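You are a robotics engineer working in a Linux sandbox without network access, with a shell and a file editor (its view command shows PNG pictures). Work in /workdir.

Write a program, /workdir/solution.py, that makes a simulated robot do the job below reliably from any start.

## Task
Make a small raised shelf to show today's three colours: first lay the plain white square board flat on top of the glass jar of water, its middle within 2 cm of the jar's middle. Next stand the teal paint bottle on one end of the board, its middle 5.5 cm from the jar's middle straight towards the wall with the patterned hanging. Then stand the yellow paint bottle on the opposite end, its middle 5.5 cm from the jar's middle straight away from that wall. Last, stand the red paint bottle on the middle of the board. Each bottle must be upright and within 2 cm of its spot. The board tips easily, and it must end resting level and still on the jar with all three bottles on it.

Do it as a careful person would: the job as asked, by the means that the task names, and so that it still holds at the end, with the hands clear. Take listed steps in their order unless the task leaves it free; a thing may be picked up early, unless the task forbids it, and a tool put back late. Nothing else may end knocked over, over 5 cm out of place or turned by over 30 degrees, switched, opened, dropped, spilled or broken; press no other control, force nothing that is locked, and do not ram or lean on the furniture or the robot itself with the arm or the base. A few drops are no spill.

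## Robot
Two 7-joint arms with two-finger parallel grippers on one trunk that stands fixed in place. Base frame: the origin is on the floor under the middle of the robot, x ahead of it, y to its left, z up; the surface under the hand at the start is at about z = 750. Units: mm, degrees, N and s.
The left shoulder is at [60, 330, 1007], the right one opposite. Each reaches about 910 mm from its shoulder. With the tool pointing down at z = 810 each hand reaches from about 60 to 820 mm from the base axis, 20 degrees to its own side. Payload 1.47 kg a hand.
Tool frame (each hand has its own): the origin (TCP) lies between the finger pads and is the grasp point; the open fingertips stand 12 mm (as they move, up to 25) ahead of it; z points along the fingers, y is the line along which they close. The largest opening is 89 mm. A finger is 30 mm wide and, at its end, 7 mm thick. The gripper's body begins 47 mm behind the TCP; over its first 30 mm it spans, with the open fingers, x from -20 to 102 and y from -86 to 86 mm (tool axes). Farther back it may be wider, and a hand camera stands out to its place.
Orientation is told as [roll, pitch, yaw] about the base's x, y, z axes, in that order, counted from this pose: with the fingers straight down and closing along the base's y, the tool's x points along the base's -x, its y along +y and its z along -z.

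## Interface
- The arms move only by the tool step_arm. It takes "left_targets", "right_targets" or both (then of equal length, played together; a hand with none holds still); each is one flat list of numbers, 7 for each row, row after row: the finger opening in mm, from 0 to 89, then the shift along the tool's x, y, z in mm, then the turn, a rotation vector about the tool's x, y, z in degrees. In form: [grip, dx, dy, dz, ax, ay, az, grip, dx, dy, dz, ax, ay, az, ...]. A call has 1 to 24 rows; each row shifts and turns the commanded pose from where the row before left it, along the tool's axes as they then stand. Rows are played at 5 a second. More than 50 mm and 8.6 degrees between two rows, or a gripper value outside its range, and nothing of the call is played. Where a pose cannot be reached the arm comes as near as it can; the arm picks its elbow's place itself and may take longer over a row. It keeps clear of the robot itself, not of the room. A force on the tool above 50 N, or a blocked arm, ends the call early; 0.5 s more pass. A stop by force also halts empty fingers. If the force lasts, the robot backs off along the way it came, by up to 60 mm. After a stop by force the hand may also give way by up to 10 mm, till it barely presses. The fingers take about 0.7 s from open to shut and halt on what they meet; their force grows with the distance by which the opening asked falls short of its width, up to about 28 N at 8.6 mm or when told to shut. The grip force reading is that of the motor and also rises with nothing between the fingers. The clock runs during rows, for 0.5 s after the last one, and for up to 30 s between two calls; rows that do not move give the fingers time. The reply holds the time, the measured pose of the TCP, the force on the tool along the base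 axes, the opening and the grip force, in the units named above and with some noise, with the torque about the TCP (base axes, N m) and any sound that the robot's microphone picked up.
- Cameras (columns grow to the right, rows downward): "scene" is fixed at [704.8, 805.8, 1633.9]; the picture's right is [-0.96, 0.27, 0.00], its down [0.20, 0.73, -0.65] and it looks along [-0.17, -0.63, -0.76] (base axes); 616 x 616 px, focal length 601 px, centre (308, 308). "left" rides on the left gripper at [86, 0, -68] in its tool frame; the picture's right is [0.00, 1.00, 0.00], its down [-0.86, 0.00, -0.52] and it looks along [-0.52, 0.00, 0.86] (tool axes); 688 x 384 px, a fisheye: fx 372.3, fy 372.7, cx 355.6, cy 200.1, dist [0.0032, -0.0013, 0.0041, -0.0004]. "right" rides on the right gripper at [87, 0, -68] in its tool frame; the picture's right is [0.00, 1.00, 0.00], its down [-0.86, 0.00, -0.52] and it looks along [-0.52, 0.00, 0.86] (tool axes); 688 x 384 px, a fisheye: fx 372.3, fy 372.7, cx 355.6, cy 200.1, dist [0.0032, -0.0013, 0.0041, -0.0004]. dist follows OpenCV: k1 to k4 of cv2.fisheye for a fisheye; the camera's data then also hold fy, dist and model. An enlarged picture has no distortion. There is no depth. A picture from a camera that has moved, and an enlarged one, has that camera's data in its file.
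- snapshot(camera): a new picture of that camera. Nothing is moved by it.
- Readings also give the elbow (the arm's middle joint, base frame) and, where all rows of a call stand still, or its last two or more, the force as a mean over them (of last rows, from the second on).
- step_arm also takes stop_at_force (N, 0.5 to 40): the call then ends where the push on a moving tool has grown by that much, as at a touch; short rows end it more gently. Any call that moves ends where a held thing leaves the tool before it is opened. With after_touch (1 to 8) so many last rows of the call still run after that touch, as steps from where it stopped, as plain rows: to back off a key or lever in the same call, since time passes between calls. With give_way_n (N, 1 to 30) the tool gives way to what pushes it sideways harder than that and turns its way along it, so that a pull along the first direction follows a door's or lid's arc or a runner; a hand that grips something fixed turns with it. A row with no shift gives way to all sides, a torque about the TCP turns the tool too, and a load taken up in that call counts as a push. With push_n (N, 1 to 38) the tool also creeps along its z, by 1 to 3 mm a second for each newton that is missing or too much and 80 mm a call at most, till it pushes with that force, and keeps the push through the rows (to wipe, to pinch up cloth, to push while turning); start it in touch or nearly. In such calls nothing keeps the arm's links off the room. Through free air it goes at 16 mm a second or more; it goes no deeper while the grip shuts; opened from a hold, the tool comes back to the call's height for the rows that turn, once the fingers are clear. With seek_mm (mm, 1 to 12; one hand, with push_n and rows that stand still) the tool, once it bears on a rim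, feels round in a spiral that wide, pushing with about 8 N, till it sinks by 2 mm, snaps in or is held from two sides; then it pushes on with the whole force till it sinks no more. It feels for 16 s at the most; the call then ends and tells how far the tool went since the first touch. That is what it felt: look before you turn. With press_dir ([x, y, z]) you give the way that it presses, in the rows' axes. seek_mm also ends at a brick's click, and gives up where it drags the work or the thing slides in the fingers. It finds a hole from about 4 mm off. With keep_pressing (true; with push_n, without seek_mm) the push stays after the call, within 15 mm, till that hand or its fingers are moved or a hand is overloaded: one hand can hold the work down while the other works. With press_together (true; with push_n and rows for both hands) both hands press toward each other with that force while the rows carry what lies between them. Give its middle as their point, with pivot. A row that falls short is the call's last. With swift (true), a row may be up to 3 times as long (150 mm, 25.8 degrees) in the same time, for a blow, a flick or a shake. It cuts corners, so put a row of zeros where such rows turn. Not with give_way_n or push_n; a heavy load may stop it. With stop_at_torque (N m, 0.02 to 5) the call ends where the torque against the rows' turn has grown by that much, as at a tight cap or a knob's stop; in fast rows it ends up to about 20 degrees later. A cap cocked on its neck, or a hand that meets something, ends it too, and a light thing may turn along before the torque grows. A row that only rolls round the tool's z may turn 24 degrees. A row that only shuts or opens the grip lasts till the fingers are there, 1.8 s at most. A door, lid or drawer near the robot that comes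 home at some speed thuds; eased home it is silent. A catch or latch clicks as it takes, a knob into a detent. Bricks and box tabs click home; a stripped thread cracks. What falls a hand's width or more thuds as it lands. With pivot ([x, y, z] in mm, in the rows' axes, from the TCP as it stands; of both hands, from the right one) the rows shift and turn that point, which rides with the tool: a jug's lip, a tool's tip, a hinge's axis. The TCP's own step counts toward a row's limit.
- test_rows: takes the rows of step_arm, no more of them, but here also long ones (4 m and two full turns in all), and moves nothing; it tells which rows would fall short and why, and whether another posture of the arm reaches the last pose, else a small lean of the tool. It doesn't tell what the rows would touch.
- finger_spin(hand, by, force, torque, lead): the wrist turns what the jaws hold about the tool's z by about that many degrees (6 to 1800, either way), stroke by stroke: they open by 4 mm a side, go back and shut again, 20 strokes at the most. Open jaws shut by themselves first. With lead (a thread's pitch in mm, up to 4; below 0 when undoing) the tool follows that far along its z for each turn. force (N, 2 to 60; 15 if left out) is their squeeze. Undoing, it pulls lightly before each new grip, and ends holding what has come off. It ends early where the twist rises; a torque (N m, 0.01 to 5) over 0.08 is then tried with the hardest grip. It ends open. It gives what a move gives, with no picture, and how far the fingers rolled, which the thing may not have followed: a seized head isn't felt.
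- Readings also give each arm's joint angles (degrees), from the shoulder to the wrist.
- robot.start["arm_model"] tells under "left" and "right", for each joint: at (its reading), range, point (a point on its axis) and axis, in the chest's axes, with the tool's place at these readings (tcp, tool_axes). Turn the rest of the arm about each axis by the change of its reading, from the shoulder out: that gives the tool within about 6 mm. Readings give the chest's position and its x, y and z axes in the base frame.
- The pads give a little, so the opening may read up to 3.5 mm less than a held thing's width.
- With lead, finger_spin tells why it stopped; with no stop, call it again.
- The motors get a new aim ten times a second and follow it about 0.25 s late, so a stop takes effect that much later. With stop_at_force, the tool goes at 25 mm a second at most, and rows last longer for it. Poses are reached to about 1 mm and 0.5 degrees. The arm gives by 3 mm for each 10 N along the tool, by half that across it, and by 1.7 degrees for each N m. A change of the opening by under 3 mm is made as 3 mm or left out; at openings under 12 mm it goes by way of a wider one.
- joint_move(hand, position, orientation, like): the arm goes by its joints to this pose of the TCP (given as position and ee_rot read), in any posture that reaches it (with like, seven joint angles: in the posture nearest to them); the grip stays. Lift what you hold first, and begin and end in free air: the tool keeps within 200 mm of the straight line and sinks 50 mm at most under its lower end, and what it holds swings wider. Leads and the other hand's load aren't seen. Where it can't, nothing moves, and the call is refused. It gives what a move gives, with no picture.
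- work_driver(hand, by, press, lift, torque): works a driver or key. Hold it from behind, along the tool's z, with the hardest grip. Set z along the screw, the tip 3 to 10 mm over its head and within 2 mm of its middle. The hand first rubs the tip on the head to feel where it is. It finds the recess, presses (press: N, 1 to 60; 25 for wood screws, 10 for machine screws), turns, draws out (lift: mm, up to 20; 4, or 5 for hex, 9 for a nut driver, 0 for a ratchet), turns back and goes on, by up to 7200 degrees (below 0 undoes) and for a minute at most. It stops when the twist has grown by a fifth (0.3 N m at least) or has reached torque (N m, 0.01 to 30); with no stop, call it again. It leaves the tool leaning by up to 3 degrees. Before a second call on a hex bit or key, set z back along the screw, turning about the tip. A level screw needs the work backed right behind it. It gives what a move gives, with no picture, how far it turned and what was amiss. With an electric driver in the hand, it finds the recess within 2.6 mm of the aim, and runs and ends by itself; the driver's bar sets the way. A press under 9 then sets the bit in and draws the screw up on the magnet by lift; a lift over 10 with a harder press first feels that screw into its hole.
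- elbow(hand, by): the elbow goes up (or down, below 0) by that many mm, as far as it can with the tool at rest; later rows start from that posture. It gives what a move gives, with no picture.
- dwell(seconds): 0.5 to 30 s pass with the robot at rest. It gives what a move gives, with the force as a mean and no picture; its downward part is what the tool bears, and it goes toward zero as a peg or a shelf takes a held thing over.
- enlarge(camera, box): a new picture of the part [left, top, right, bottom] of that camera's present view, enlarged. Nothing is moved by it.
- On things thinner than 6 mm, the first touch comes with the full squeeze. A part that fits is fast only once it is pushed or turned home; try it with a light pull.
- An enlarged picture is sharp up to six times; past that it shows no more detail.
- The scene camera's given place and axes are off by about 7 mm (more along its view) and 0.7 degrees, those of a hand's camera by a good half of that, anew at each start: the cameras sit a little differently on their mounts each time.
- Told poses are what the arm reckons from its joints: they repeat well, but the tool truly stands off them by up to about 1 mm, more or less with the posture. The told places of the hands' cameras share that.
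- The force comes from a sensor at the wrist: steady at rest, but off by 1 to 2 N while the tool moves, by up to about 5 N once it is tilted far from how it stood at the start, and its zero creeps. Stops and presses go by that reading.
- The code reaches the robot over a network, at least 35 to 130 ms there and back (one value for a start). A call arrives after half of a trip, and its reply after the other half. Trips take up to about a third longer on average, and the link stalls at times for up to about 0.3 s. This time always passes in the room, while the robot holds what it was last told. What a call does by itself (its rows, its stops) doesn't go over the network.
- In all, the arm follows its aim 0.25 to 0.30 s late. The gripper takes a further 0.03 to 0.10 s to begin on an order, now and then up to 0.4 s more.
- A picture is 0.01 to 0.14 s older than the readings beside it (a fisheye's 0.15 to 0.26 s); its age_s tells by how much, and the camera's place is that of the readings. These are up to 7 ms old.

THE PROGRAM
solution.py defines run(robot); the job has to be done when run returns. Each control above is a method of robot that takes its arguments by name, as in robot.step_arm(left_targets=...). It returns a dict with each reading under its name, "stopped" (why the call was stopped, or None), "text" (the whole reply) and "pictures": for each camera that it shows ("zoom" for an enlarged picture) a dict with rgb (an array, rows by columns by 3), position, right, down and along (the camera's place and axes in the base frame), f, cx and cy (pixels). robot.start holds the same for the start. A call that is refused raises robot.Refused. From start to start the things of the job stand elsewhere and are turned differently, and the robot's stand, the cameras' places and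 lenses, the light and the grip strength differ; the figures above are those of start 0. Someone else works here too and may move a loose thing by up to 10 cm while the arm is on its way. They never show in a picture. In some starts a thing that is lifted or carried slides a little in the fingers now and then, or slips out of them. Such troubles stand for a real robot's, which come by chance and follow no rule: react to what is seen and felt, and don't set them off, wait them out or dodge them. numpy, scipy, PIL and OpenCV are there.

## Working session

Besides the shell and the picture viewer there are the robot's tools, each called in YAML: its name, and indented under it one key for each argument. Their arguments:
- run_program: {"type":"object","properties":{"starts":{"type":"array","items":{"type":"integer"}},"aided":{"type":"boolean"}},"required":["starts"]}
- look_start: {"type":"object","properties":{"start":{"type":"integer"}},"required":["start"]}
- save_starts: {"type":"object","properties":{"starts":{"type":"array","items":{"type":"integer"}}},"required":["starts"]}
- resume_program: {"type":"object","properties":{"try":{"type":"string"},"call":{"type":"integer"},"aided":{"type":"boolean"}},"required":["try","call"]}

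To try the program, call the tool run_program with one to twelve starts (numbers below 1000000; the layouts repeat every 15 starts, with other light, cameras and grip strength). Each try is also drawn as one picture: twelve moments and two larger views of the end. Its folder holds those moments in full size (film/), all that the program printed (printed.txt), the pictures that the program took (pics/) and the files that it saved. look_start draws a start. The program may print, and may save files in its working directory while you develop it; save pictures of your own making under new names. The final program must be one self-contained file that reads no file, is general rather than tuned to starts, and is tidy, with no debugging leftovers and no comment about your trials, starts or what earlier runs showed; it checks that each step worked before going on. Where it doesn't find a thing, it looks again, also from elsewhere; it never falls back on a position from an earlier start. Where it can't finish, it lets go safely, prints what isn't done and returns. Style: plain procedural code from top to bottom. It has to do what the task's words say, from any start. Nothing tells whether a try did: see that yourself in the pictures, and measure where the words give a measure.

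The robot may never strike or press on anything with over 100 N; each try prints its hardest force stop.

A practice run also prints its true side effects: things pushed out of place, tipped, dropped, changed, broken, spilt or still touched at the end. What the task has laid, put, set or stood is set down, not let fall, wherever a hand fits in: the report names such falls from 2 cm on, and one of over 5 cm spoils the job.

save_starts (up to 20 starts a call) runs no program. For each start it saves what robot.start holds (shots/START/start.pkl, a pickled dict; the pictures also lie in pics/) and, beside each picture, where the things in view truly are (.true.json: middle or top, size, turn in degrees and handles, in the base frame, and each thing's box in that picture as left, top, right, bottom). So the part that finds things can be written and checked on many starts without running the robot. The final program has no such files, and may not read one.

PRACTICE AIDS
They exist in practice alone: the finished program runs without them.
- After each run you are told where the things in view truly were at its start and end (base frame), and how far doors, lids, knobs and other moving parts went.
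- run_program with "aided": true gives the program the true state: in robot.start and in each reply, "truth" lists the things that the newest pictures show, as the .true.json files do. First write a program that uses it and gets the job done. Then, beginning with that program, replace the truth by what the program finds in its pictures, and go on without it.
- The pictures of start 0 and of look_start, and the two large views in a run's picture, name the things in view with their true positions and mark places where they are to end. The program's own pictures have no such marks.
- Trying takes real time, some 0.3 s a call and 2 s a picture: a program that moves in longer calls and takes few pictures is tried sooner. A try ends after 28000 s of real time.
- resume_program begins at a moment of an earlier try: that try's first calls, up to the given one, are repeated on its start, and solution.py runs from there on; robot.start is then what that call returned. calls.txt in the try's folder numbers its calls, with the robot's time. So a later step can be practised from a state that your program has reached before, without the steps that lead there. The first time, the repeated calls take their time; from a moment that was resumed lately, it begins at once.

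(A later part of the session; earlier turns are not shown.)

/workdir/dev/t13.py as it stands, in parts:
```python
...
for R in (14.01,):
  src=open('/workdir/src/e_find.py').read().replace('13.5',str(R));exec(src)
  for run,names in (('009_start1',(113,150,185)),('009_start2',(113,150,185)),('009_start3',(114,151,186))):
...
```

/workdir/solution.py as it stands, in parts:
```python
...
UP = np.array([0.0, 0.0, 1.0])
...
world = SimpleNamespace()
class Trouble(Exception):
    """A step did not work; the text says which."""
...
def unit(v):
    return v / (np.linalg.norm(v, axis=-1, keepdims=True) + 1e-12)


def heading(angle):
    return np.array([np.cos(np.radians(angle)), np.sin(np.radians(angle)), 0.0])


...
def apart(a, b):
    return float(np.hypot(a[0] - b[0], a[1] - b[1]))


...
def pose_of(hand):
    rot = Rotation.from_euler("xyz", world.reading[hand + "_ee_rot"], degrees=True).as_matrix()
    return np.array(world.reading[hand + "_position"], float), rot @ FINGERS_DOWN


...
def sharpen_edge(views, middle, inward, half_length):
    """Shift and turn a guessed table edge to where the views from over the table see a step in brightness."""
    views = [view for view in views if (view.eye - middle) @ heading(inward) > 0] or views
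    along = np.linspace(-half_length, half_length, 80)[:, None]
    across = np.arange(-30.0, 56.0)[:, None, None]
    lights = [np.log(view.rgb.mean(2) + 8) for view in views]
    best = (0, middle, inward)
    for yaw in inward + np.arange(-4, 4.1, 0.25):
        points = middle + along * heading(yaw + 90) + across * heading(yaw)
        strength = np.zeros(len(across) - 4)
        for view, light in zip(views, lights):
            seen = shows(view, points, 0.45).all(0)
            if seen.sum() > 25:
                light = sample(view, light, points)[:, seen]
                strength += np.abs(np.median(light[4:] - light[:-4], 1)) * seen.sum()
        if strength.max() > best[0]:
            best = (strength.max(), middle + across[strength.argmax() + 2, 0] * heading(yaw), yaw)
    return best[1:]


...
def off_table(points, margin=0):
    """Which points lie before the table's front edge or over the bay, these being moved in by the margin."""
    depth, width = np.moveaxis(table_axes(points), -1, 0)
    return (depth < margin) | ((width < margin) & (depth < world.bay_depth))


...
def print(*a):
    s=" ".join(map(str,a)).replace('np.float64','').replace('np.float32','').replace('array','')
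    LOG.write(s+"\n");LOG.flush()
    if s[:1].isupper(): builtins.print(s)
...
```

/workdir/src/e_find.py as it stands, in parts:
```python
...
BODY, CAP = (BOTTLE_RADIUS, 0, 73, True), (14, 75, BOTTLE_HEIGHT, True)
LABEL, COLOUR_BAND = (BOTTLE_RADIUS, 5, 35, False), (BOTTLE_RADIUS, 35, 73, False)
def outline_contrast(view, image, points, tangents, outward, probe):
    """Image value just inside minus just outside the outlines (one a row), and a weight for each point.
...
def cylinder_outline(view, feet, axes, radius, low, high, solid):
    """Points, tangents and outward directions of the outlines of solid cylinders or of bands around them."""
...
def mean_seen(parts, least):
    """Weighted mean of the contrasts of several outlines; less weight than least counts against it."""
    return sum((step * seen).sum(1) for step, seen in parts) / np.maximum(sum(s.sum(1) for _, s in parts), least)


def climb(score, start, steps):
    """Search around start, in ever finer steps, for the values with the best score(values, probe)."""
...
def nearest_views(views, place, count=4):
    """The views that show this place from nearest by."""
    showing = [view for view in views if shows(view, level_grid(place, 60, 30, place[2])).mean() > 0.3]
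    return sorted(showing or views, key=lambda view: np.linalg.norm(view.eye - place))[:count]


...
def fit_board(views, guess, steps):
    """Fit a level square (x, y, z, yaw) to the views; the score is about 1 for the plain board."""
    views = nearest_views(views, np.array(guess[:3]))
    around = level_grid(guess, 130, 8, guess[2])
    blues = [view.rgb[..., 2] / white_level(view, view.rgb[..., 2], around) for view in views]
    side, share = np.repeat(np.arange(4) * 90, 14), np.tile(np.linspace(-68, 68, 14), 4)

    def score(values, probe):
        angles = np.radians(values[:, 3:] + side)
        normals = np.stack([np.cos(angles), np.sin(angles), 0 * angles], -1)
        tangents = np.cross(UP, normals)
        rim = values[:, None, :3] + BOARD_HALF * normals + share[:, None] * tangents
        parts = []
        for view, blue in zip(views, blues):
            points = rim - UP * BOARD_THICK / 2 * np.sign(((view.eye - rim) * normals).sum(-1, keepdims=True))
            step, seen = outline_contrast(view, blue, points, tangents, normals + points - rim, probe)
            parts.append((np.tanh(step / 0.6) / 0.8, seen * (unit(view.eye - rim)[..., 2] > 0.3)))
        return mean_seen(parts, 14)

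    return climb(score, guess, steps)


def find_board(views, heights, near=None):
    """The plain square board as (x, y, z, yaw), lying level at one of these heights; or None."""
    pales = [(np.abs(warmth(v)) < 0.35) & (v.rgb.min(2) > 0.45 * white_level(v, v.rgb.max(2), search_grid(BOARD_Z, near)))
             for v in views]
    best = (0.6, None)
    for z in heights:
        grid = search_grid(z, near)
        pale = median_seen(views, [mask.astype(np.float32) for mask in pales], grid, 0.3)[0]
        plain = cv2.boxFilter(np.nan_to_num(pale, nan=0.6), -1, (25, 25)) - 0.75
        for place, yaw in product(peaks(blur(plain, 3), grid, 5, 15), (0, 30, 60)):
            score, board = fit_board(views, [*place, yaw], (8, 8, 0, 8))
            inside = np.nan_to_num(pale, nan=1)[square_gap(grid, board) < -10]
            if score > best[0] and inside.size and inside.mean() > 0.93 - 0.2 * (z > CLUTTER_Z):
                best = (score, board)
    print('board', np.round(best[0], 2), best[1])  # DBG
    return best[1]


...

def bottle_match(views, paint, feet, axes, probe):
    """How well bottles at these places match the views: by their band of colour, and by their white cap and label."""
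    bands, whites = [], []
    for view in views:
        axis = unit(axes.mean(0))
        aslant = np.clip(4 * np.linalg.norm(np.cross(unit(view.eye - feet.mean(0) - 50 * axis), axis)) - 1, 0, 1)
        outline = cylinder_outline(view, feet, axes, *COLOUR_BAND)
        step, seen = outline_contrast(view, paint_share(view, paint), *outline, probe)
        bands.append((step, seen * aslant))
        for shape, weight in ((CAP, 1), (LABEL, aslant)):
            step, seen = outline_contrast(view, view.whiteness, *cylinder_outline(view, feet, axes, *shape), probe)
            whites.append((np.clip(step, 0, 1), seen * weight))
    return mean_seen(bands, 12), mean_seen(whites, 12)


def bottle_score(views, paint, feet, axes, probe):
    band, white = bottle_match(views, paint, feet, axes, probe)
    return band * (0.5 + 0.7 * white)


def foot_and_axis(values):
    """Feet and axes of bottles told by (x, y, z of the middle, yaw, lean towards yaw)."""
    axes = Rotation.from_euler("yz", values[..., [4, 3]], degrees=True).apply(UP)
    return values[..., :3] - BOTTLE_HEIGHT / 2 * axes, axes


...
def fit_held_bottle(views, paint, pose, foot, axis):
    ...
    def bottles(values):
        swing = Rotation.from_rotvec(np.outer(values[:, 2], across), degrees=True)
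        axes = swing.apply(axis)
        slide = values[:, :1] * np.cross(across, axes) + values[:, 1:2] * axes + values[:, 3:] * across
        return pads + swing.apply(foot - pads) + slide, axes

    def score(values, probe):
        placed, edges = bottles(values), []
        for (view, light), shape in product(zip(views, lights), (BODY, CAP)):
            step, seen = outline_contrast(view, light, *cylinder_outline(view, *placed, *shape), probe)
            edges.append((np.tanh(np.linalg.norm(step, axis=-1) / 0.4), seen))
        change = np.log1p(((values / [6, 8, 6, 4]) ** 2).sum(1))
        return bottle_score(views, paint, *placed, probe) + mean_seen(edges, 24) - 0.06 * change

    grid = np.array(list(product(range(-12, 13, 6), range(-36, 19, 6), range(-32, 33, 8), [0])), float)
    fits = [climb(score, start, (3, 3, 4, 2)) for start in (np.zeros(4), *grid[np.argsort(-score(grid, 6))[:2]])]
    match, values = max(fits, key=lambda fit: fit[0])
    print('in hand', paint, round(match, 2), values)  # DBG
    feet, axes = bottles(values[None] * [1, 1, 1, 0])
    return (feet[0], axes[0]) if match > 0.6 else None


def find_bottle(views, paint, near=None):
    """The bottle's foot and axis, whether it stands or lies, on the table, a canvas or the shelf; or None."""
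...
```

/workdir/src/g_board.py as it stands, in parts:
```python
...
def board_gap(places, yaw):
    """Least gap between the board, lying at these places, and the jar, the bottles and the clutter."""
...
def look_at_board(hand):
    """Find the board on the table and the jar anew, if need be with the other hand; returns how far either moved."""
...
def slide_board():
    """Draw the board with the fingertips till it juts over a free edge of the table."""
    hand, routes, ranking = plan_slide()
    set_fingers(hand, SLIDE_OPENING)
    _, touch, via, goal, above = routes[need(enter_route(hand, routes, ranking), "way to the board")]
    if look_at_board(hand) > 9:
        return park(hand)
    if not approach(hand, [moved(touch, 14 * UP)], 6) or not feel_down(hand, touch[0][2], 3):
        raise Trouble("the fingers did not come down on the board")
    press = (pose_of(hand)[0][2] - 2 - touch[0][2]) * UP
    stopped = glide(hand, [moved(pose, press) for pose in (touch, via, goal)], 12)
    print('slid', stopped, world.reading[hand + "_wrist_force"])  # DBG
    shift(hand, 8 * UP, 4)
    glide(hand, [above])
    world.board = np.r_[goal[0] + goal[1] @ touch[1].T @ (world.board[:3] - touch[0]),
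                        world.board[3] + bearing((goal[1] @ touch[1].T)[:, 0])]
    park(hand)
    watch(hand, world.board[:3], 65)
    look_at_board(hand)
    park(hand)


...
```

```bash
cat /tmp/a.txt /tmp/b.txt
```

```text
((-1, 0, 0, 1, 0.06, 1), 'true') foot [ 1.8  3.7 13.4] ang [1.  1.8 2.6 8.6] n>4 2 61 match [0.84, 1.02, 1.43] 110: [5.2 8.6]
((-1, 0, 0, 1, 0.06, 1), 'off') foot [ 1.9  5.  11.5] ang [ 1.   2.   3.8 15.2] n>4 5 61 match [0.71, 0.92, 1.32] 110: [6.6 7.4]
((0.5, 0.7, 0, 1, 0.06, 1), 'true') foot [ 1.8  3.5 10.2] ang [0.8 1.6 3.  6.6] n>4 2 61 match [0.98, 1.13, 1.57] 110: [6.2 6.6]
((0.5, 0.7, 0, 1, 0.06, 1), 'off') foot [1.6 5.2 9.8] ang [ 1.   2.2  3.6 14. ] n>4 6 61 match [0.91, 1.06, 1.48] 110: [6.6 7. ]
((0.5, 0.7, 1, 1, 0.06, 1), 'true') foot [1.6 3.3 9.3] ang [0.8 1.8 2.2 5.8] n>4 1 61 match [0.98, 1.12, 1.56] 110: [5.8 0.2]
((0.5, 0.7, 1, 1, 0.06, 1), 'off') foot [ 1.6  6.4 10.9] ang [ 1.   2.2  4.4 14.4] n>4 8 61 match [0.92, 1.07, 1.48] 110: [7.  7.4]
((-1, 0, 1, 1, 0.06, 1), 'true') foot [ 1.7  3.3 10.1] ang [0.8 1.6 2.  6.2] n>4 3 61 match [0.82, 1.04, 1.42] 110: [5.2 6.2]
((-1, 0, 1, 1, 0.06, 1), 'off') foot [ 1.6  4.2 11.5] ang [ 1.2  2.   3.  15.2] n>4 4 61 match [0.78, 0.94, 1.32] 110: [6.6 7.4]
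((0.5, 0.7, 0, 1, 0.06, 2), 'true') foot [2.  3.4 5.1] ang [0.8 1.8 2.6 4. ] n>4 0 61 match [0.98, 1.13, 1.58] 110: [1.4 0.4]
((0.5, 0.7, 0, 1, 0.06, 2), 'off') foot [1.6 5.2 9.8] ang [ 1.   2.2  3.6 14. ] n>4 6 61 match [0.91, 1.06, 1.5] 110: [7.  0.2]
((0.4, 1, 1, 1, 0.06, 2), 'true') foot [1.8 3.3 6.4] ang [0.8 1.6 2.4 4.4] n>4 1 61 match [1.06, 1.2, 1.69] 110: [1.4 0. ]
((0.4, 1, 1, 1, 0.06, 2), 'off') foot [ 1.5  5.  16. ] ang [ 1.   2.   4.  14.4] n>4 5 61 match [0.92, 1.1, 1.61] 110: [1.2 0. ]
```

```bash
cd /workdir && export OMP_NUM_THREADS=1; (python3 dev/t27.py 2 "(-1,0,0,1,.06,1)" "(-1,0,0,1,.06,2)" "(.5,.7,1,1,.06,2)" > /tmp/a.txt &  python3 dev/t27.py 2 "(-1,0,1,1,.06,2)" "(.5,1,0,1,.06,2)" "(.6,.6,1,1,.05,2.4)" > /tmp/b.txt; wait); cat /tmp/a.txt /tmp/b.txt
```

```text
Still running in the background as job /tmp/bash_jobs.1000/09580b168e30 (pid 5191).
```

run_program:
  starts: [107,108,109,111,112,114]

```text
start 107: the program ran to its end; ended at 366 s after 193 calls; force stops 0; side effects: none; picture: runs/015_start107/film.png
truly, at the start (base frame, mm): practice canvas board middle [740.0, 192.0, 752.0], turned 57.0 degrees; rinse jar middle [557.0, 139.0, 796.0], turned -135.0 degrees; teal paint bottle middle [784.0, -330.0, 793.0], turned 143.0 degrees; yellow paint bottle middle [762.0, -397.0, 793.0], turned -178.0 degrees; red paint bottle middle [688.0, -324.0, 793.0], turned 111.0 degrees; red paint flip lid middle [688.0, -323.0, 845.0], turned to -0.0 degrees (shut 0.0, open 150.0); red paint bottle cap middle [688.0, -324.0, 832.0], turned 111.0 degrees; rose window painting middle [591.0, -424.0, 758.0], turned -138.0 degrees; orange-tipped pen middle [655.0, -314.0, 755.0], turned 119.0 degrees; orange-tipped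 pen cap middle [683.0, -361.0, 755.0], turned 119.0 degrees; yellow paint flip lid middle [762.0, -396.0, 845.0], turned to -0.0 degrees (shut 0.0, open 150.0); teal paint flip lid middle [784.0, -329.0, 845.0], turned to -0.0 degrees (shut 0.0, open 150.0); yellow paint bottle cap middle [762.0, -397.0, 832.0], turned -178.0 degrees; teal paint bottle cap middle [784.0, -330.0, 832.0], turned 143.0 degrees; butterfly painting middle [732.0, -170.0, 758.0], turned -135.0 degrees; rubber stamp middle [439.0, -693.0, 913.0], turned -125.0 degrees
truly, at the end (base frame, mm): practice canvas board middle [553.0, 142.0, 844.0], turned 67.0 degrees; rinse jar middle [557.0, 139.0, 796.0], turned -135.0 degrees; teal paint bottle middle [592.0, 104.0, 889.0], turned -83.0 degrees; yellow paint bottle middle [518.0, 178.0, 889.0], turned 137.0 degrees; red paint bottle middle [555.0, 140.0, 889.0], turned -100.0 degrees; yellow paint flip lid middle [519.0, 179.0, 942.0], turned to -0.0 degrees (shut 0.0, open 150.0); yellow paint bottle cap middle [518.0, 178.0, 929.0], turned 137.0 degrees; rubber stamp middle [439.0, -693.0, 913.0], turned -125.0 degrees; red paint flip lid middle [554.0, 140.0, 942.0], turned to -0.0 degrees (shut 0.0, open 150.0); red paint bottle cap middle [555.0, 140.0, 929.0], turned -100.0 degrees; mount-board title card middle [336.0, -760.0, 881.0], turned -139.0 degrees; rose window painting middle [591.0, -424.0, 758.0], turned -138.0 degrees; teal paint flip lid middle [592.0, 104.0, 942.0], turned to -0.0 degrees (shut 0.0, open 150.0); teal paint bottle cap middle [592.0, 104.0, 929.0], turned -83.0 degrees
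truly, parts that move: red paint flip lid turns from 0 (shut) to 150 (open) degrees: -0 at the start, -0 to -0 on the way, -0 at the end; yellow paint flip lid turns from 0 (shut) to 150 (open) degrees: -0 at the start, -0 to -0 on the way, -0 at the end; teal paint flip lid turns from 0 (shut) to 150 (open) degrees: -0 at the start, -0 to -0 on the way, -0 at the end; tool drawer slides from 0 (shut) to 300 (open) mm: 0 at the start, 0 to 0 on the way, 0 at the end; wheel head turns from 0 (shut) to 360 (open) degrees: -0 at the start, -0 to -0 on the way, -0 at the end
The shelf stands.

start 108: the program ran to its end; ended at 529 s after 291 calls; force stops 0; side effects: none; picture: runs/015_start108/film.png
truly, at the start (base frame, mm): practice canvas board middle [817.0, 366.0, 752.0], turned 141.0 degrees; rinse jar middle [575.0, 180.0, 796.0], turned -135.0 degrees; teal paint bottle middle [819.0, -294.0, 793.0], turned 143.0 degrees; yellow paint bottle middle [798.0, -361.0, 793.0], turned -178.0 degrees; red paint bottle middle [723.0, -288.0, 793.0], turned 111.0 degrees
truly, at the end (base frame, mm): practice canvas board middle [569.0, 182.0, 844.0], turned 123.0 degrees; rinse jar middle [575.0, 180.0, 796.0], turned -135.0 degrees; teal paint bottle middle [607.0, 146.0, 889.0], turned -102.0 degrees; yellow paint bottle middle [536.0, 221.0, 889.0], turned 153.0 degrees; red paint bottle middle [577.0, 185.0, 889.0], turned 171.0 degrees; yellow paint flip lid middle [536.0, 221.0, 942.0], turned to -0.0 degrees (shut 0.0, open 150.0); yellow paint bottle cap middle [536.0, 221.0, 929.0], turned 153.0 degrees; rubber stamp middle [474.0, -658.0, 913.0], turned -125.0 degrees; red paint flip lid middle [577.0, 185.0, 942.0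], turned to -0.0 degrees (shut 0.0, open 150.0); red paint bottle cap middle [577.0, 185.0, 929.0], turned 171.0 degrees; mount-board title card middle [371.0, -725.0, 881.0], turned -139.0 degrees; teal paint flip lid middle [607.0, 145.0, 942.0], turned to -0.0 degrees (shut 0.0, open 150.0); teal paint bottle cap middle [607.0, 146.0, 929.0], turned -102.0 degrees; ink pad lid middle [463.0, -788.0, 894.0], turned to -0.0 degrees (shut 0.0, open 175.0); rose window painting middle [627.0, -388.0, 758.0], turned -138.0 degrees; ink pad middle [463.0, -788.0, 886.0], turned -135.0 degrees
truly, parts that move: ink pad lid turns from 0 (shut) to 175 (open) degrees: -0 at the start, -0 to -0 on the way, -0 at the end; red paint flip lid turns from 0 (shut) to 150 (open) degrees: -0 at the start, -0 to -0 on the way, -0 at the end; teal paint flip lid turns from 0 (shut) to 150 (open) degrees: -0 at the start, -0 to -0 on the way, -0 at the end; yellow paint flip lid turns from 0 (shut) to 150 (open) degrees: -0 at the start, -0 to -0 on the way, -0 at the end; tool drawer slides from 0 (shut) to 300 (open) mm: 0 at the start, 0 to 0 on the way, 0 at the end; wheel head turns from 0 (shut) to 360 (open) degrees: -0 at the start, -0 to -0 on the way, -0 at the end
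Trying again: the way to the red bottle was not found.
The shelf stands.

start 109: the program ran to its end; ended at 373 s after 192 calls; force stops 0; side effects: none; picture: runs/015_start109/film.png
truly, at the start (base frame, mm): practice canvas board middle [706.0, 172.0, 752.0], turned -16.0 degrees; rinse jar middle [744.0, -32.0, 796.0], turned -135.0 degrees; teal paint bottle middle [749.0, -365.0, 793.0], turned 143.0 degrees; yellow paint bottle middle [727.0, -432.0, 793.0], turned -178.0 degrees; red paint bottle middle [653.0, -359.0, 793.0], turned 111.0 degrees; red paint flip lid middle [653.0, -359.0, 845.0], turned to -0.0 degrees (shut 0.0, open 150.0); red paint bottle cap middle [653.0, -359.0, 832.0], turned 111.0 degrees; orange-tipped pen middle [620.0, -349.0, 755.0], turned 119.0 degrees; teal paint flip lid middle [748.0, -365.0, 845.0], turned to -0.0 degrees (shut 0.0, open 150.0); teal paint bottle cap middle [749.0, -365.0, 832.0], turned 143.0 degrees; yellow paint flip lid middle [727.0, -432.0, 845.0], turned to -0.0 degrees (shut 0.0, open 150.0); orange-tipped pen cap middle [648.0, -397.0, 755.0], turned 119.0 degrees; yellow paint bottle cap middle [727.0, -432.0, 832.0], turned -178.0 degrees; rose window painting middle [556.0, -459.0, 758.0], turned -138.0 degrees; butterfly painting middle [696.0, -205.0, 758.0], turned -135.0 degrees; blue-tipped pen cap middle [794.0, -295.0, 755.0], turned 60.0 degrees
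truly, at the end (base frame, mm): practice canvas board middle [742.0, -29.0, 844.0], turned 7.0 degrees; rinse jar middle [744.0, -32.0, 796.0], turned -135.0 degrees; teal paint bottle middle [778.0, -67.0, 889.0], turned -143.0 degrees; yellow paint bottle middle [711.0, 5.0, 889.0], turned 122.0 degrees; red paint bottle middle [745.0, -29.0, 889.0], turned 125.0 degrees; rubber stamp middle [403.0, -728.0, 913.0], turned -125.0 degrees; rose window painting middle [556.0, -459.0, 758.0], turned -138.0 degrees; mount-board title card middle [301.0, -795.0, 881.0], turned -139.0 degrees; orange-tipped pen middle [620.0, -349.0, 755.0], turned 119.0 degrees; orange-tipped pen cap middle [648.0, -397.0, 755.0], turned 119.0 degrees
truly, parts that move: red paint flip lid turns from 0 (shut) to 150 (open) degrees: -0 at the start, -0 to -0 on the way, -0 at the end; teal paint flip lid turns from 0 (shut) to 150 (open) degrees: -0 at the start, -0 to -0 on the way, -0 at the end; yellow paint flip lid turns from 0 (shut) to 150 (open) degrees: -0 at the start, -0 to -0 on the way, -0 at the end; tool drawer slides from 0 (shut) to 300 (open) mm: 0 at the start, 0 to 0 on the way, 0 at the end; wheel head turns from 0 (shut) to 360 (open) degrees: -0 at the start, -0 to -0 on the way, -0 at the end
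The shelf stands.

start 111: the program ran to its end; ended at 361 s after 193 calls; force stops 0; side effects: none; picture: runs/015_start111/film.png
truly, at the start (base frame, mm): practice canvas board middle [716.0, 267.0, 752.0], turned 44.0 degrees; rinse jar middle [709.0, 7.0, 796.0], turned -135.0 degrees; teal paint bottle middle [784.0, -400.0, 793.0], turned 143.0 degrees; yellow paint bottle middle [762.0, -467.0, 793.0], turned -178.0 degrees; red paint bottle middle [688.0, -394.0, 793.0], turned 111.0 degrees; red paint flip lid middle [688.0, -394.0, 845.0], turned to -0.0 degrees (shut 0.0, open 150.0); red paint bottle cap middle [688.0, -394.0, 832.0], turned 111.0 degrees; orange-tipped pen middle [655.0, -384.0, 755.0], turned 119.0 degrees; rose window painting middle [591.0, -495.0, 758.0], turned -138.0 degrees; butterfly painting middle [732.0, -240.0, 758.0], turned -135.0 degrees; orange-tipped pen cap middle [683.0, -432.0, 755.0], turned 119.0 degrees; teal paint flip lid middle [784.0, -400.0, 845.0], turned to -0.0 degrees (shut 0.0, open 150.0); teal paint bottle cap middle [784.0, -400.0, 832.0], turned 143.0 degrees; yellow paint flip lid middle [762.0, -467.0, 845.0], turned to -0.0 degrees (shut 0.0, open 150.0); yellow paint bottle cap middle [762.0, -467.0, 832.0], turned -178.0 degrees; blue-tipped pen cap middle [829.0, -330.0, 755.0], turned 60.0 degrees
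truly, at the end (base frame, mm): practice canvas board middle [705.0, 9.0, 844.0], turned 43.0 degrees; rinse jar middle [709.0, 7.0, 796.0], turned -135.0 degrees; teal paint bottle middle [740.0, -28.0, 889.0], turned -172.0 degrees; yellow paint bottle middle [670.0, 47.0, 889.0], turned -148.0 degrees; red paint bottle middle [709.0, 10.0, 889.0], turned 56.0 degrees; rubber stamp middle [439.0, -764.0, 913.0], turned -125.0 degrees; rose window painting middle [591.0, -495.0, 758.0], turned -138.0 degrees
truly, parts that move: red paint flip lid turns from 0 (shut) to 150 (open) degrees: -0 at the start, -0 to -0 on the way, -0 at the end; teal paint flip lid turns from 0 (shut) to 150 (open) degrees: -0 at the start, -0 to -0 on the way, -0 at the end; yellow paint flip lid turns from 0 (shut) to 150 (open) degrees: -0 at the start, -0 to -0 on the way, -0 at the end; tool drawer slides from 0 (shut) to 300 (open) mm: 0 at the start, 0 to 0 on the way, 0 at the end; wheel head turns from 0 (shut) to 360 (open) degrees: -0 at the start, -0 to -0 on the way, -0 at the end
The shelf stands.

start 112: the program ran to its end; ended at 355 s after 193 calls; force stops 0; side effects: none; picture: runs/015_start112/film.png
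truly, at the start (base frame, mm): practice canvas board middle [882.0, 342.0, 752.0], turned 66.0 degrees; rinse jar middle [527.0, 165.0, 796.0], turned -135.0 degrees; teal paint bottle middle [784.0, -330.0, 793.0], turned 143.0 degrees; yellow paint bottle middle [762.0, -397.0, 793.0], turned -178.0 degrees; red paint bottle middle [688.0, -324.0, 793.0], turned 111.0 degrees; red paint flip lid middle [688.0, -323.0, 845.0], turned to -0.0 degrees (shut 0.0, open 150.0); red paint bottle cap middle [688.0, -324.0, 832.0], turned 111.0 degrees; orange-tipped pen middle [655.0, -314.0, 755.0], turned 119.0 degrees; butterfly painting middle [732.0, -170.0, 758.0], turned -135.0 degrees; rose window painting middle [591.0, -424.0, 758.0], turned -138.0 degrees; orange-tipped pen cap middle [683.0, -361.0, 755.0], turned 119.0 degrees; teal paint flip lid middle [784.0, -329.0, 845.0], turned to -0.0 degrees (shut 0.0, open 150.0); teal paint bottle cap middle [784.0, -330.0, 832.0], turned 143.0 degrees; yellow paint flip lid middle [762.0, -396.0, 845.0], turned to -0.0 degrees (shut 0.0, open 150.0); yellow paint bottle cap middle [762.0, -397.0, 832.0], turned -178.0 degrees; blue-tipped pen cap middle [829.0, -260.0, 755.0], turned 60.0 degrees
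truly, at the end (base frame, mm): practice canvas board middle [524.0, 166.0, 844.0], turned 75.0 degrees; rinse jar middle [527.0, 165.0, 796.0], turned -135.0 degrees; teal paint bottle middle [562.0, 130.0, 889.0], turned -83.0 degrees; yellow paint bottle middle [486.0, 205.0, 889.0], turned 157.0 degrees; red paint bottle middle [525.0, 168.0, 889.0], turned -86.0 degrees; yellow paint flip lid middle [486.0, 206.0, 942.0], turned to -0.0 degrees (shut 0.0, open 150.0); yellow paint bottle cap middle [486.0, 205.0, 929.0], turned 157.0 degrees; red paint flip lid middle [525.0, 168.0, 942.0], turned to 0.0 degrees (shut 0.0, open 150.0); rubber stamp middle [439.0, -693.0, 913.0], turned -125.0 degrees; red paint bottle cap middle [525.0, 168.0, 929.0], turned -86.0 degrees; teal paint flip lid middle [562.0, 130.0, 942.0], turned to -0.0 degrees (shut 0.0, open 150.0); teal paint bottle cap middle [562.0, 130.0, 929.0], turned -83.0 degrees; mount-board title card middle [336.0, -760.0, 881.0], turned -139.0 degrees; rose window painting middle [591.0, -424.0, 758.0], turned -138.0 degrees
truly, parts that move: red paint flip lid turns from 0 (shut) to 150 (open) degrees: -0 at the start, -0 to -0 on the way, 0 at the end; teal paint flip lid turns from 0 (shut) to 150 (open) degrees: -0 at the start, -0 to -0 on the way, -0 at the end; yellow paint flip lid turns from 0 (shut) to 150 (open) degrees: -0 at the start, -0 to -0 on the way, -0 at the end; tool drawer slides from 0 (shut) to 300 (open) mm: 0 at the start, 0 to 0 on the way, 0 at the end; wheel head turns from 0 (shut) to 360 (open) degrees: -0 at the start, -0 to -0 on the way, -0 at the end
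The shelf stands.

start 114: the program ran to its end; ended at 386 s after 195 calls; force stops 0; side effects: none; picture: runs/015_start114/film.png
truly, at the start (base frame, mm): practice canvas board middle [449.0, 244.0, 752.0], turned 147.0 degrees; rinse jar middle [312.0, -159.0, 796.0], turned -90.0 degrees; teal paint bottle middle [837.0, -329.0, 793.0], turned -172.0 degrees; yellow paint bottle middle [869.0, -392.0, 793.0], turned -133.0 degrees; red paint bottle middle [765.0, -393.0, 793.0], turned 156.0 degrees; wheel head middle [635.0, 320.0, 789.0], turned to -0.0 degrees (shut 0.0, open 360.0); banding wheel middle [635.0, 320.0, 765.0], turned -90.0 degrees; red paint flip lid middle [765.0, -392.0, 845.0], turned to -0.0 degrees (shut 0.0, open 150.0); red paint bottle cap middle [765.0, -393.0, 832.0], turned 156.0 degrees; butterfly painting middle [687.0, -253.0, 758.0], turned -90.0 degrees; long dotting tool middle [739.0, -111.0, 764.0], turned -83.0 degrees
truly, at the end (base frame, mm): practice canvas board middle [306.0, -158.0, 844.0], turned -140.0 degrees; rinse jar middle [312.0, -159.0, 796.0], turned -90.0 degrees; teal paint bottle middle [359.0, -161.0, 889.0], turned 91.0 degrees; yellow paint bottle middle [255.0, -161.0, 889.0], turned -165.0 degrees; red paint bottle middle [310.0, -159.0, 889.0], turned -147.0 degrees; teal paint flip lid middle [358.0, -161.0, 942.0], turned to -0.0 degrees (shut 0.0, open 150.0); red paint flip lid middle [310.0, -159.0, 942.0], turned to 0.0 degrees (shut 0.0, open 150.0); teal paint bottle cap middle [359.0, -161.0, 929.0], turned 91.0 degrees; red paint bottle cap middle [310.0, -159.0, 929.0], turned -147.0 degrees; yellow paint flip lid middle [255.0, -161.0, 942.0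], turned to -0.0 degrees (shut 0.0, open 150.0); yellow paint bottle cap middle [255.0, -161.0, 929.0], turned -165.0 degrees; half-done ring painting middle [430.0, 510.0, 752.0], turned -90.0 degrees; wheel head middle [635.0, 320.0, 789.0], turned to -0.0 degrees (shut 0.0, open 360.0); banding wheel middle [635.0, 320.0, 765.0], turned -90.0 degrees
truly, parts that move: wheel head turns from 0 (shut) to 360 (open) degrees: -0 at the start, -0 to -0 on the way, -0 at the end; red paint flip lid turns from 0 (shut) to 150 (open) degrees: -0 at the start, -0 to 0.3 on the way, 0 at the end; gesso pump slides from 0 (shut) to 13 (open) mm: -0 at the start, -0 to -0 on the way, -0 at the end; teal paint flip lid turns from 0 (shut) to 150 (open) degrees: -0 at the start, -0 to -0 on the way, -0 at the end; yellow paint flip lid turns from 0 (shut) to 150 (open) degrees: -0 at the start, -0 to -0 on the way, -0 at the end
The shelf stands.
```

```bash
cd /workdir; cat /tmp/a.txt /tmp/b.txt; sed -n '/== red/,$p' runs/015_start108/log.txt | grep -v 'jar?\|felt' | cut -c1-200; for s in 107 109 111 112 114; do echo "## $s"; grep -i 'in hand\|miss\|STOP\|SOUND\|no room\|touch\|refused' runs/015_start$s/log.txt | cut -c1-120 | paste -sd'|' | sed 's/in hand //g'; done
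```

```text
== red 294.4
plan red right 94 40 10.1 [569.6 183.3 846. ]
enter right 0 0 [ 53.  27. -44. 109. -29.  31.  81.] tries 0 1
confirm red 0.92 [-2.8 -0.2  0. ]
confirm red 0.86 [-2.8 -0.2  0. ]
grip 30.0 323.7
carry 5.3 [569.6 183.3 846. ]
enter left 5 1.07 [  13.  -39.   34.  143.  -15.   54. -109.] tries 0 1
  views 13 call 177 t 335.7 real 577 ['scene', 'left', 'right']
in hand red 1.44 [-3.3  1.2 -0.4 -1.5]
shelf 1.02 [1.5 0.  0.  0. ]
no room
carry 12.6 [702.2  69.  926. ]
enter left 58 1.35 [ 16.  -4. -27. 124.  87.  53. -37.] tries 0 1
  views 14 call 186 t 352.0 real 604 ['scene', 'left', 'right']
in hand red 1.84 [ 2.7 -2.2  0.   1.1]
takes []
carry 11.0 [702.2  69.  750. ]
enter left 1 1.39 [  51.   -7.  -15.  138.  -54.   28. -100.] tries 0 1
  views 15 call 194 t 368.5 real 633 ['scene', 'left', 'right']
in hand red 1.71 [-1.8  0.3 -1.  -2.2]
  views 16 call 199 t 376.4 real 643 ['scene', 'left', 'right']
in hand red 1.89 [ 0.1 -0.4  0.2 -1.9]
enter left 5 1.18 [  51.   15.  -16.   94.   -8.   64. -121.] tries 0 1
  views 17 call 208 t 392.0 real 657 ['scene', 'left']
red 0.88 [698.5  71.3 799.    0.    0. ]
== red 394.8
plan red left 94 25 7.0 [569.6 183.3 846. ]
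Trying again: the way to the red bottle was not found.
enter left 1 1.14 [ -2. -68.  -2. 151.  14.  64. -19.] tries 0 1
enter left 1 1.09 [  1. -11.   4. 120.  16.  31. -20.] tries 0 1
enter left 2 0.95 [ 16. -20.  10. 120.  15.  51. -48.] tries 0 1
enter left 2 1.32 [  32.  -47.  -39.  128.    8.   78. -145.] tries 0 1
enter left 2 1.04 [  33.  -30.   -7.  129.   -6.   41. -129.] tries 0 1
enter left 0 1.09 [  56.  -53.  -51.  135.  -23.   42. -149.] tries 0 1
enter left 5 1.22 [ 62. -27.  -9. 145. -44.  59. -84.] tries 0 1
enter right 2 1.01 [ -9. -68.   2. 151.  20.  66. -25.] tries 0 1
enter right 2 1.09 [ -7. -11.  12. 120.  19.  31. -22.] tries 0 1
enter right 1 0.95 [ 10. -20.  15. 120.  18.  52. -50.] tries 0 1
enter right 1 1.34 [  27.  -44.  -36.  129.   12.   78. -148.] tries 0 1
enter right 1 1.04 [  27.  -30.   -3.  129.   -1.   41. -133.] tries 0 1
enter right 0 1.11 [  56.  -52.  -51.  135.  -22.   42. -150.] tries 0 1
enter right 9 1.05 [  91.  -14.  -44.  137.  -35.   22. -145.] tries 0 1
shelf 0.98 [-0.6  0.6  0.   0.5]
jar 1.23
teal 0.64 [607.2 146.4 895.    0.    0. ]
yellow 0.49 [536.1 223.  895.    0.    0. ]
red 0.77 [699.2  71.  799.    0.    0. ]
== red 460.1
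plan red left 94 25 7.2 [573.  184.9 846. ]
enter left 0 0 [ 30.  23.  -6. 103. -10.  30.  25.] tries 0 1
confirm red 0.97 [-1.6 -2.   0. ]
confirm red 0.97 [-1.6  0.   0. ]
grip 28.9 491.5
carry 1.3 [573.  184.9 846. ]
enter right 5 1.31 [  77.   -7.  -14.  123.  -40.   42. -113.] tries 0 1
  views 18 call 276 t 501.0 real 764 ['scene', 'left', 'right']
in hand red 1.42 [ 0.1  1.5 -0.2  0. ]
shelf 1.01 [ 0.   0.   0.  -0.5]
  views 19 call 281 t 510.6 real 774 ['scene', 'left', 'right']
in hand red 1.46 [-0.6  0.4 -0.8 -0.5]
shelf 0.98 [ 0.  -0.6  0.   0. ]
enter right 5 0.79 [  72.   -4.  -12.  123.  -36.   40. -116.] tries 0 1
  views 20 call 290 t 524.5 real 783 ['scene', 'right']
shelf 1.0 [0.9 0.3 0.  0. ]
teal 0.58 [605.7 145.2 895.    0.    0. ]
yellow 0.61 [534.6 223.1 895.    0.    0. ]
red 0.69 [575.4 185.6 895.    0.    0. ]
The shelf stands.
## 107
teal 1.53 [0.3 1.9 0.6 0.1]|teal 1.53 [ 0.   1.1 -0.6  0.6]|yellow 1.29 [ 0.8  1.5 -0.4  0.2]|yellow 1.31 [ 0.  -0.4  0.  -0.4]|red 1.33 [-0.3  1.1  0.2  1.7]|red 1.46 [ 0.3 -0.2  0.   1.4]
## 109
teal 1.43 [ 0.3 -1.1  2.4  0. ]|teal 1.39 [ 0.8  0.3 -1.2  0.2]|yellow 1.27 [ 1.1 -0.9 -0.4 -1.3]|yellow 1.34 [ 2.2 -1.3 -3.4 -0.8]|red 1.74 [-0.6  0.3  0.  -1. ]|red 1.63 [ 0.3 -0.8 -0.6 -0.6]
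## 111
teal 1.47 [-1.4 -1.8  2.  -1.4]|teal 1.44 [ 0.1  1.5  0.  -2.3]|yellow 1.5 [-0.3 -0.4  0.  -0.7]|yellow 1.15 [ 0.4 -0.3  0.4 -0.7]|red 1.69 [ 4.2 -2.8  0.2 -1. ]|red 1.42 [-0.9  0.8 -1.6 -1.8]
## 112
teal 1.48 [4.8 1.5 1.  0.7]|teal 1.47 [ 0.8  0.6 -1.  -0.2]|yellow 1.48 [ 3.3  0.3 -0.8 -1.3]|yellow 1.35 [-0.8  0.1  1.  -1.5]|red 1.34 [-1.1 -0.4 -0.4  1.4]|red 1.56 [0.8 1.9 0.4 1.1]
## 114
teal 1.42 [-2.4 -1.7 -1.   0.7]|teal 1.27 [-0.3 -0.3  1.6  0.4]|yellow 1.18 [-0.6  1.8  2.   1. ]|yellow 1.23 [-1.5  0.8 -2.   0. ]|red 1.46 [-0.8 -4.   1.6  1. ]|red 1.42 [ 1.1 -0.8  1.4  1. ]
```

```bash
cat /tmp/a.txt /tmp/b.txt
```

```text
((-1, 0, 0, 1, 0.06, 1), 'true') foot [1.7 3.5 9.8] ang [0.8 1.2 2.4 5.8] n>4 2 96 match [0.84, 1.05, 1.46] 110: [5.6 5.8]
((-1, 0, 0, 1, 0.06, 1), 'off') foot [ 1.7  4.5 16.4] ang [ 1.   1.6  3.5 18.8] n>4 5 96 match [0.71, 0.94, 1.34] 110: [ 6.6 18.8]
((-1, 0, 0, 1, 0.06, 2), 'true') foot [1.8 3.2 7.7] ang [0.8 1.2 2.3 5.4] n>4 1 96 match [0.84, 1.02, 1.49] 110: [5.4 0. ]
((-1, 0, 0, 1, 0.06, 2), 'off') foot [ 1.6  4.1 11.5] ang [ 1.   1.6  3.5 15.2] n>4 4 96 match [0.71, 0.9, 1.41] 110: [7.6 1.4]
((0.5, 0.7, 1, 1, 0.06, 2), 'true') foot [1.6 3.2 6. ] ang [0.8 1.4 2.1 4.4] n>4 1 96 match [0.98, 1.23, 1.61] 110: [1.  0.4]
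((0.5, 0.7, 1, 1, 0.06, 2), 'off') foot [1.5 4.2 9.8] ang [ 0.9  1.6  3.3 14.4] n>4 5 96 match [0.92, 1.13, 1.53] 110: [1.2 0.2]
((-1, 0, 1, 1, 0.06, 2), 'true') foot [1.7 2.9 6.4] ang [0.6 1.2 2.  4.4] n>4 1 96 match [0.82, 1.05, 1.48] 110: [0.2 0. ]
((-1, 0, 1, 1, 0.06, 2), 'off') foot [ 1.5  3.8 18.3] ang [ 0.8  1.4  2.6 15.2] n>4 3 96 match [0.73, 0.91, 1.41] 110: [7.6 1.6]
((0.5, 1, 0, 1, 0.06, 2), 'true') foot [1.7 3.4 6. ] ang [0.8 1.4 2.5 4.4] n>4 1 96 match [0.97, 1.31, 1.78] 110: [1.  0.4]
((0.5, 1, 0, 1, 0.06, 2), 'off') foot [ 1.5  5.2 20.5] ang [ 0.9  1.8  3.9 14. ] n>4 7 96 match [0.99, 1.23, 1.68] 110: [7.  0.2]
((0.6, 0.6, 1, 1, 0.05, 2.4), 'true') foot [1.7 3.2 6.8] ang [0.8 1.2 2.1 4.2] n>4 1 96 match [0.91, 1.23, 1.61] 110: [1.2 0. ]
((0.6, 0.6, 1, 1, 0.05, 2.4), 'off') foot [1.5 4.2 9.8] ang [ 0.9  1.6  3.6 14.4] n>4 4 96 match [0.94, 1.13, 1.56] 110: [1.2 0. ]
```

```bash
cd /workdir && for s in 107 108 109 111 112 114; do echo "## $s"; grep -m5 '^board\|^teal\|^red\|^yellow' runs/015_start$s/log.txt | cut -c1-60 | paste -sd'|'; done; grep -l 'truth' runs/*/log.txt | wc -l; grep -h '   truth jar' runs/*/log.txt | head
```

```text
## 107
board 1.02 [740.8 192.8 752.   56.8]|teal 0.54 [ 786. -331.  799.    0.    0.]|yellow 0.62 [ 764.5 -396.5  799.     0.     0. ]|red 0.77 [ 690.  -323.6  799.     0.     0. ]|board 1.08 [740.  192.8 752.   56.8]
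## 108
board 1.04 [814.8 368.  752.   51.2]|teal 0.41 [ 819.9 -294.7  799.     0.     0. ]|yellow 0.63 [ 798.  -360.1  799.     0.     0. ]|red 0.68 [ 724.1 -287.   799.     0.     0. ]|board 1.1 [814.8 367.2 752.   51.2]
## 109
board 1.07 [706.8 174.  752.   74. ]|teal 0.52 [ 750.9 -366.   799.     0.     0. ]|yellow 0.67 [ 729.1 -432.1  799.     0.     0. ]|red 0.77 [ 654.6 -358.6  799.     0.     0. ]|board 1.08 [707.6 174.  752.   74. ]
## 111
board 1.07 [714.  270.8 752.   44. ]|teal 0.49 [ 783.  -399.6  799.     0.     0. ]|yellow 0.64 [ 762.  -465.4  799.     0.     0. ]|red 0.75 [ 686.9 -392.5  799.     0.     0. ]|board 1.08 [714. 270. 752.  44.]
## 112
board 1.04 [884. 344. 752.  66.]|teal 0.37 [ 783.6 -331.5  799.     0.     0. ]|yellow 0.52 [ 762.6 -396.4  799.     0.     0. ]|red 0.77 [ 688.5 -323.6  799.     0.     0. ]|board 1.1 [883.2 344.  752.   66. ]
## 114
board 1.02 [449.2 244.  752.   56.8]|teal 0.8 [ 839.9 -331.   799.     0.     0. ]|yellow 0.49 [ 870.3 -394.7  799.     0.     0. ]|red 0.77 [ 767.5 -394.   799.     0.     0. ]|board 0.93 [450.  244.  752.   56.8]
29
```

```bash
cd /workdir && rm -rf src_v3 && cp -r src src_v3 && cat dev/ed.py && python3 - <<'E'
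exec(open('/workdir/dev/ed.py').read())
import re
def rep(f,a,b):
    s=open('src/'+f).read();assert s.count(a)==1,(f,a,s.count(a));open('src/'+f,'w').write(s.replace(a,b))
rep('e_find.py','''def bottle_match(views, paint, feet, axes, probe):
    """How well bottles at these places match the views: by their band of colour, and by their white cap and label."""
    bands, whites = [], []
    for view in views:
        axis = unit(axes.mean(0))
        aslant = np.clip(4 * np.linalg.norm(np.cross(unit(view.eye - feet.mean(0) - 50 * axis), axis)) - 1, 0, 1)
''','''def side_on(view, foot, axis, least):
    """From 0 to 1, how well the view shows a bottle's side; it takes this least slant (a sine) to the axis."""
    return np.clip(4 * (np.linalg.norm(np.cross(unit(view.eye - foot - 50 * axis), axis)) - least), 0, 1)


def bottle_match(views, paint, feet, axes, probe, least_slant=0.25):
    """How well bottles at these places match the views: by their band of colour, and by their white cap and label."""
    bands, whites = [], []
    for view in views:
        aslant = side_on(view, feet.mean(0), unit(axes.mean(0)), least_slant)
''')
rep('e_find.py','''def bottle_score(views, paint, feet, axes, probe):
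    band, white = bottle_match(views, paint, feet, axes, probe)
    return band * (0.5 + 0.7 * white)


''','')
rep('e_find.py','''    views = nearest_views(views, np.array(guess[:3]))
    return climb(lambda values, probe: bottle_score(views, paint, *foot_and_axis(values), probe), guess, steps)
''','''    views = nearest_views(views, np.array(guess[:3]))

    def score(values, probe):
        band, white = bottle_match(views, paint, *foot_and_axis(values), probe)
        return band * (0.5 + 0.7 * white)

    return climb(score, guess, steps)
''')
rep('e_find.py','''        for (view, light), shape in product(zip(views, lights), (BODY, CAP)):
            step, seen = outline_contrast(view, light, *cylinder_outline(view, *placed, *shape), probe)
            edges.append((np.tanh(np.linalg.norm(step, axis=-1) / 0.4), seen))
        change = np.log1p(((values / [6, 8, 6, 4]) ** 2).sum(1))
        return bottle_score(views, paint, *placed, probe) + mean_seen(edges, 24) - 0.06 * change
''','''        for view, light in zip(views, lights):
            for shape, weight in ((BODY, 1), (CAP, 1), (LABEL, side_on(view, foot, axis, 0.5))):
                step, seen = outline_contrast(view, light, *cylinder_outline(view, *placed, *shape), probe)
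                edges.append((np.tanh(np.linalg.norm(step, axis=-1) / 0.4), seen * weight))
        band, white = bottle_match(views, paint, *placed, probe, 0.5)
        change = np.log1p(((values / [6, 8, 6, 4]) ** 2).sum(1))
        return 0.5 * band + 0.7 * white + mean_seen(edges, 24) - 0.06 * change
''')
rep('e_find.py','if match > 0.6 else None\n\n\ndef find_bottle','if match > 0.7 else None\n\n\ndef find_bottle')
rep('e_find.py','''            if score > best[0] and inside.size''','''            if score > 0.6 and inside.size: print('   jar? board', round(score, 2), round(inside.mean(), 2))  # DBG
            if score > best[0] and inside.size''')
rep('g_board.py','''        raise Trouble("the fingers did not come down on the board")
    press = (pose_of(hand)[0][2] - 2 - touch[0][2]) * UP
''','''        raise Trouble("the fingers did not come down on the board")
    if look_at_board(hand) > 12:
        raise Trouble("the board or the jar has been moved")
    press = (pose_of(hand)[0][2] - 2 - touch[0][2]) * UP
''')
E
grep -n 'bottle_score' src/*.py; cat dev/drop.py; cat > dev/move.py <<'E'


# falsify beliefs once each, as if the things had been moved
_done=set();_rng=np.random.default_rng()
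def _off(d=None):
    return heading(_rng.uniform(0,360))*(d or _rng.uniform(50,100))
_pb,_lb,_pbot=place_board,lay_board,place_bottle
def place_board():
    if 'b' not in _done:
        _done.add('b')
        for _ in range(200):
            o=_off();b=world.board+np.r_[o,_rng.uniform(-20,20)]
            if board_gap(b[None,:3],b[3])[0]>8 and not off_table(b[:3],80): world.board=b;print('FAKE board',o);break
    _pb()
def lay_board(hand):
    if 'j' not in _done:
        _done.add('j');o=_off();world.jar=world.jar+o;print('FAKE jar',o)
    _lb(hand)
def place_bottle(p):
    if p not in _done:
        _done.add(p);f,a=world.bottles[p]
        for _ in range(200):
            o=_off()
            if all(apart(f+o,g)>60 for q,(g,_a) in world.bottles.items()) and not off_table(f+o,30): world.bottles[p]=f+o,a;print('FAKE',p,o);break
    _pbot(p)
E
./build.sh && cat dev/move.py >> solution.py
```

```text
def sub(f,a,b,n=1):
    f='/workdir/src/'+f if '/' not in f else f
    s=open(f).read()
    assert a in s,(f,a)
    open(f,'w').write(s.replace(a,b) if n==0 else s.replace(a,b,n))
def swap(f,start,end,new):
    f='/workdir/src/'+f if '/' not in f else f
    s=open(f).read();a=s.index(start);b=s.index(end,a+1) if end else len(s)
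    open(f,'w').write(s[:a]+new+s[b:])

# practice only: topple bottles on their first pick
_pick=pick_bottle;DONE=set();RNG=np.random.default_rng()
def pick_bottle(paint,pick):
    if paint in DONE or world.held or len(DONE)>=2 or (paint=='teal' and RNG.random()<0.3): return _pick(paint,pick)
    DONE.add(paint);h=pick.hand
    pick.route[3]=moved(pick.route[2],25*UP)
    if not _pick(paint,pick): return False
    p,r=pose_of(h);f,a=held_thing(h)
    for k in range(30):
        yaw=RNG.uniform(-180,180);S=Rotation.from_rotvec(heading(yaw+90)*28,degrees=True).as_matrix()
        pose=(p+30*UP,S@r)
        if rank_routes(h,[[(p,r),pose]],60,standing_posts(),joints_of(h),touching=True): break
    print('DROP',paint,round(yaw),k)
    glide(h,[pose]);let_go(h,60);rest();shift(h,100*UP)
    raise Trouble('forced drop')
1865 solution.py
```

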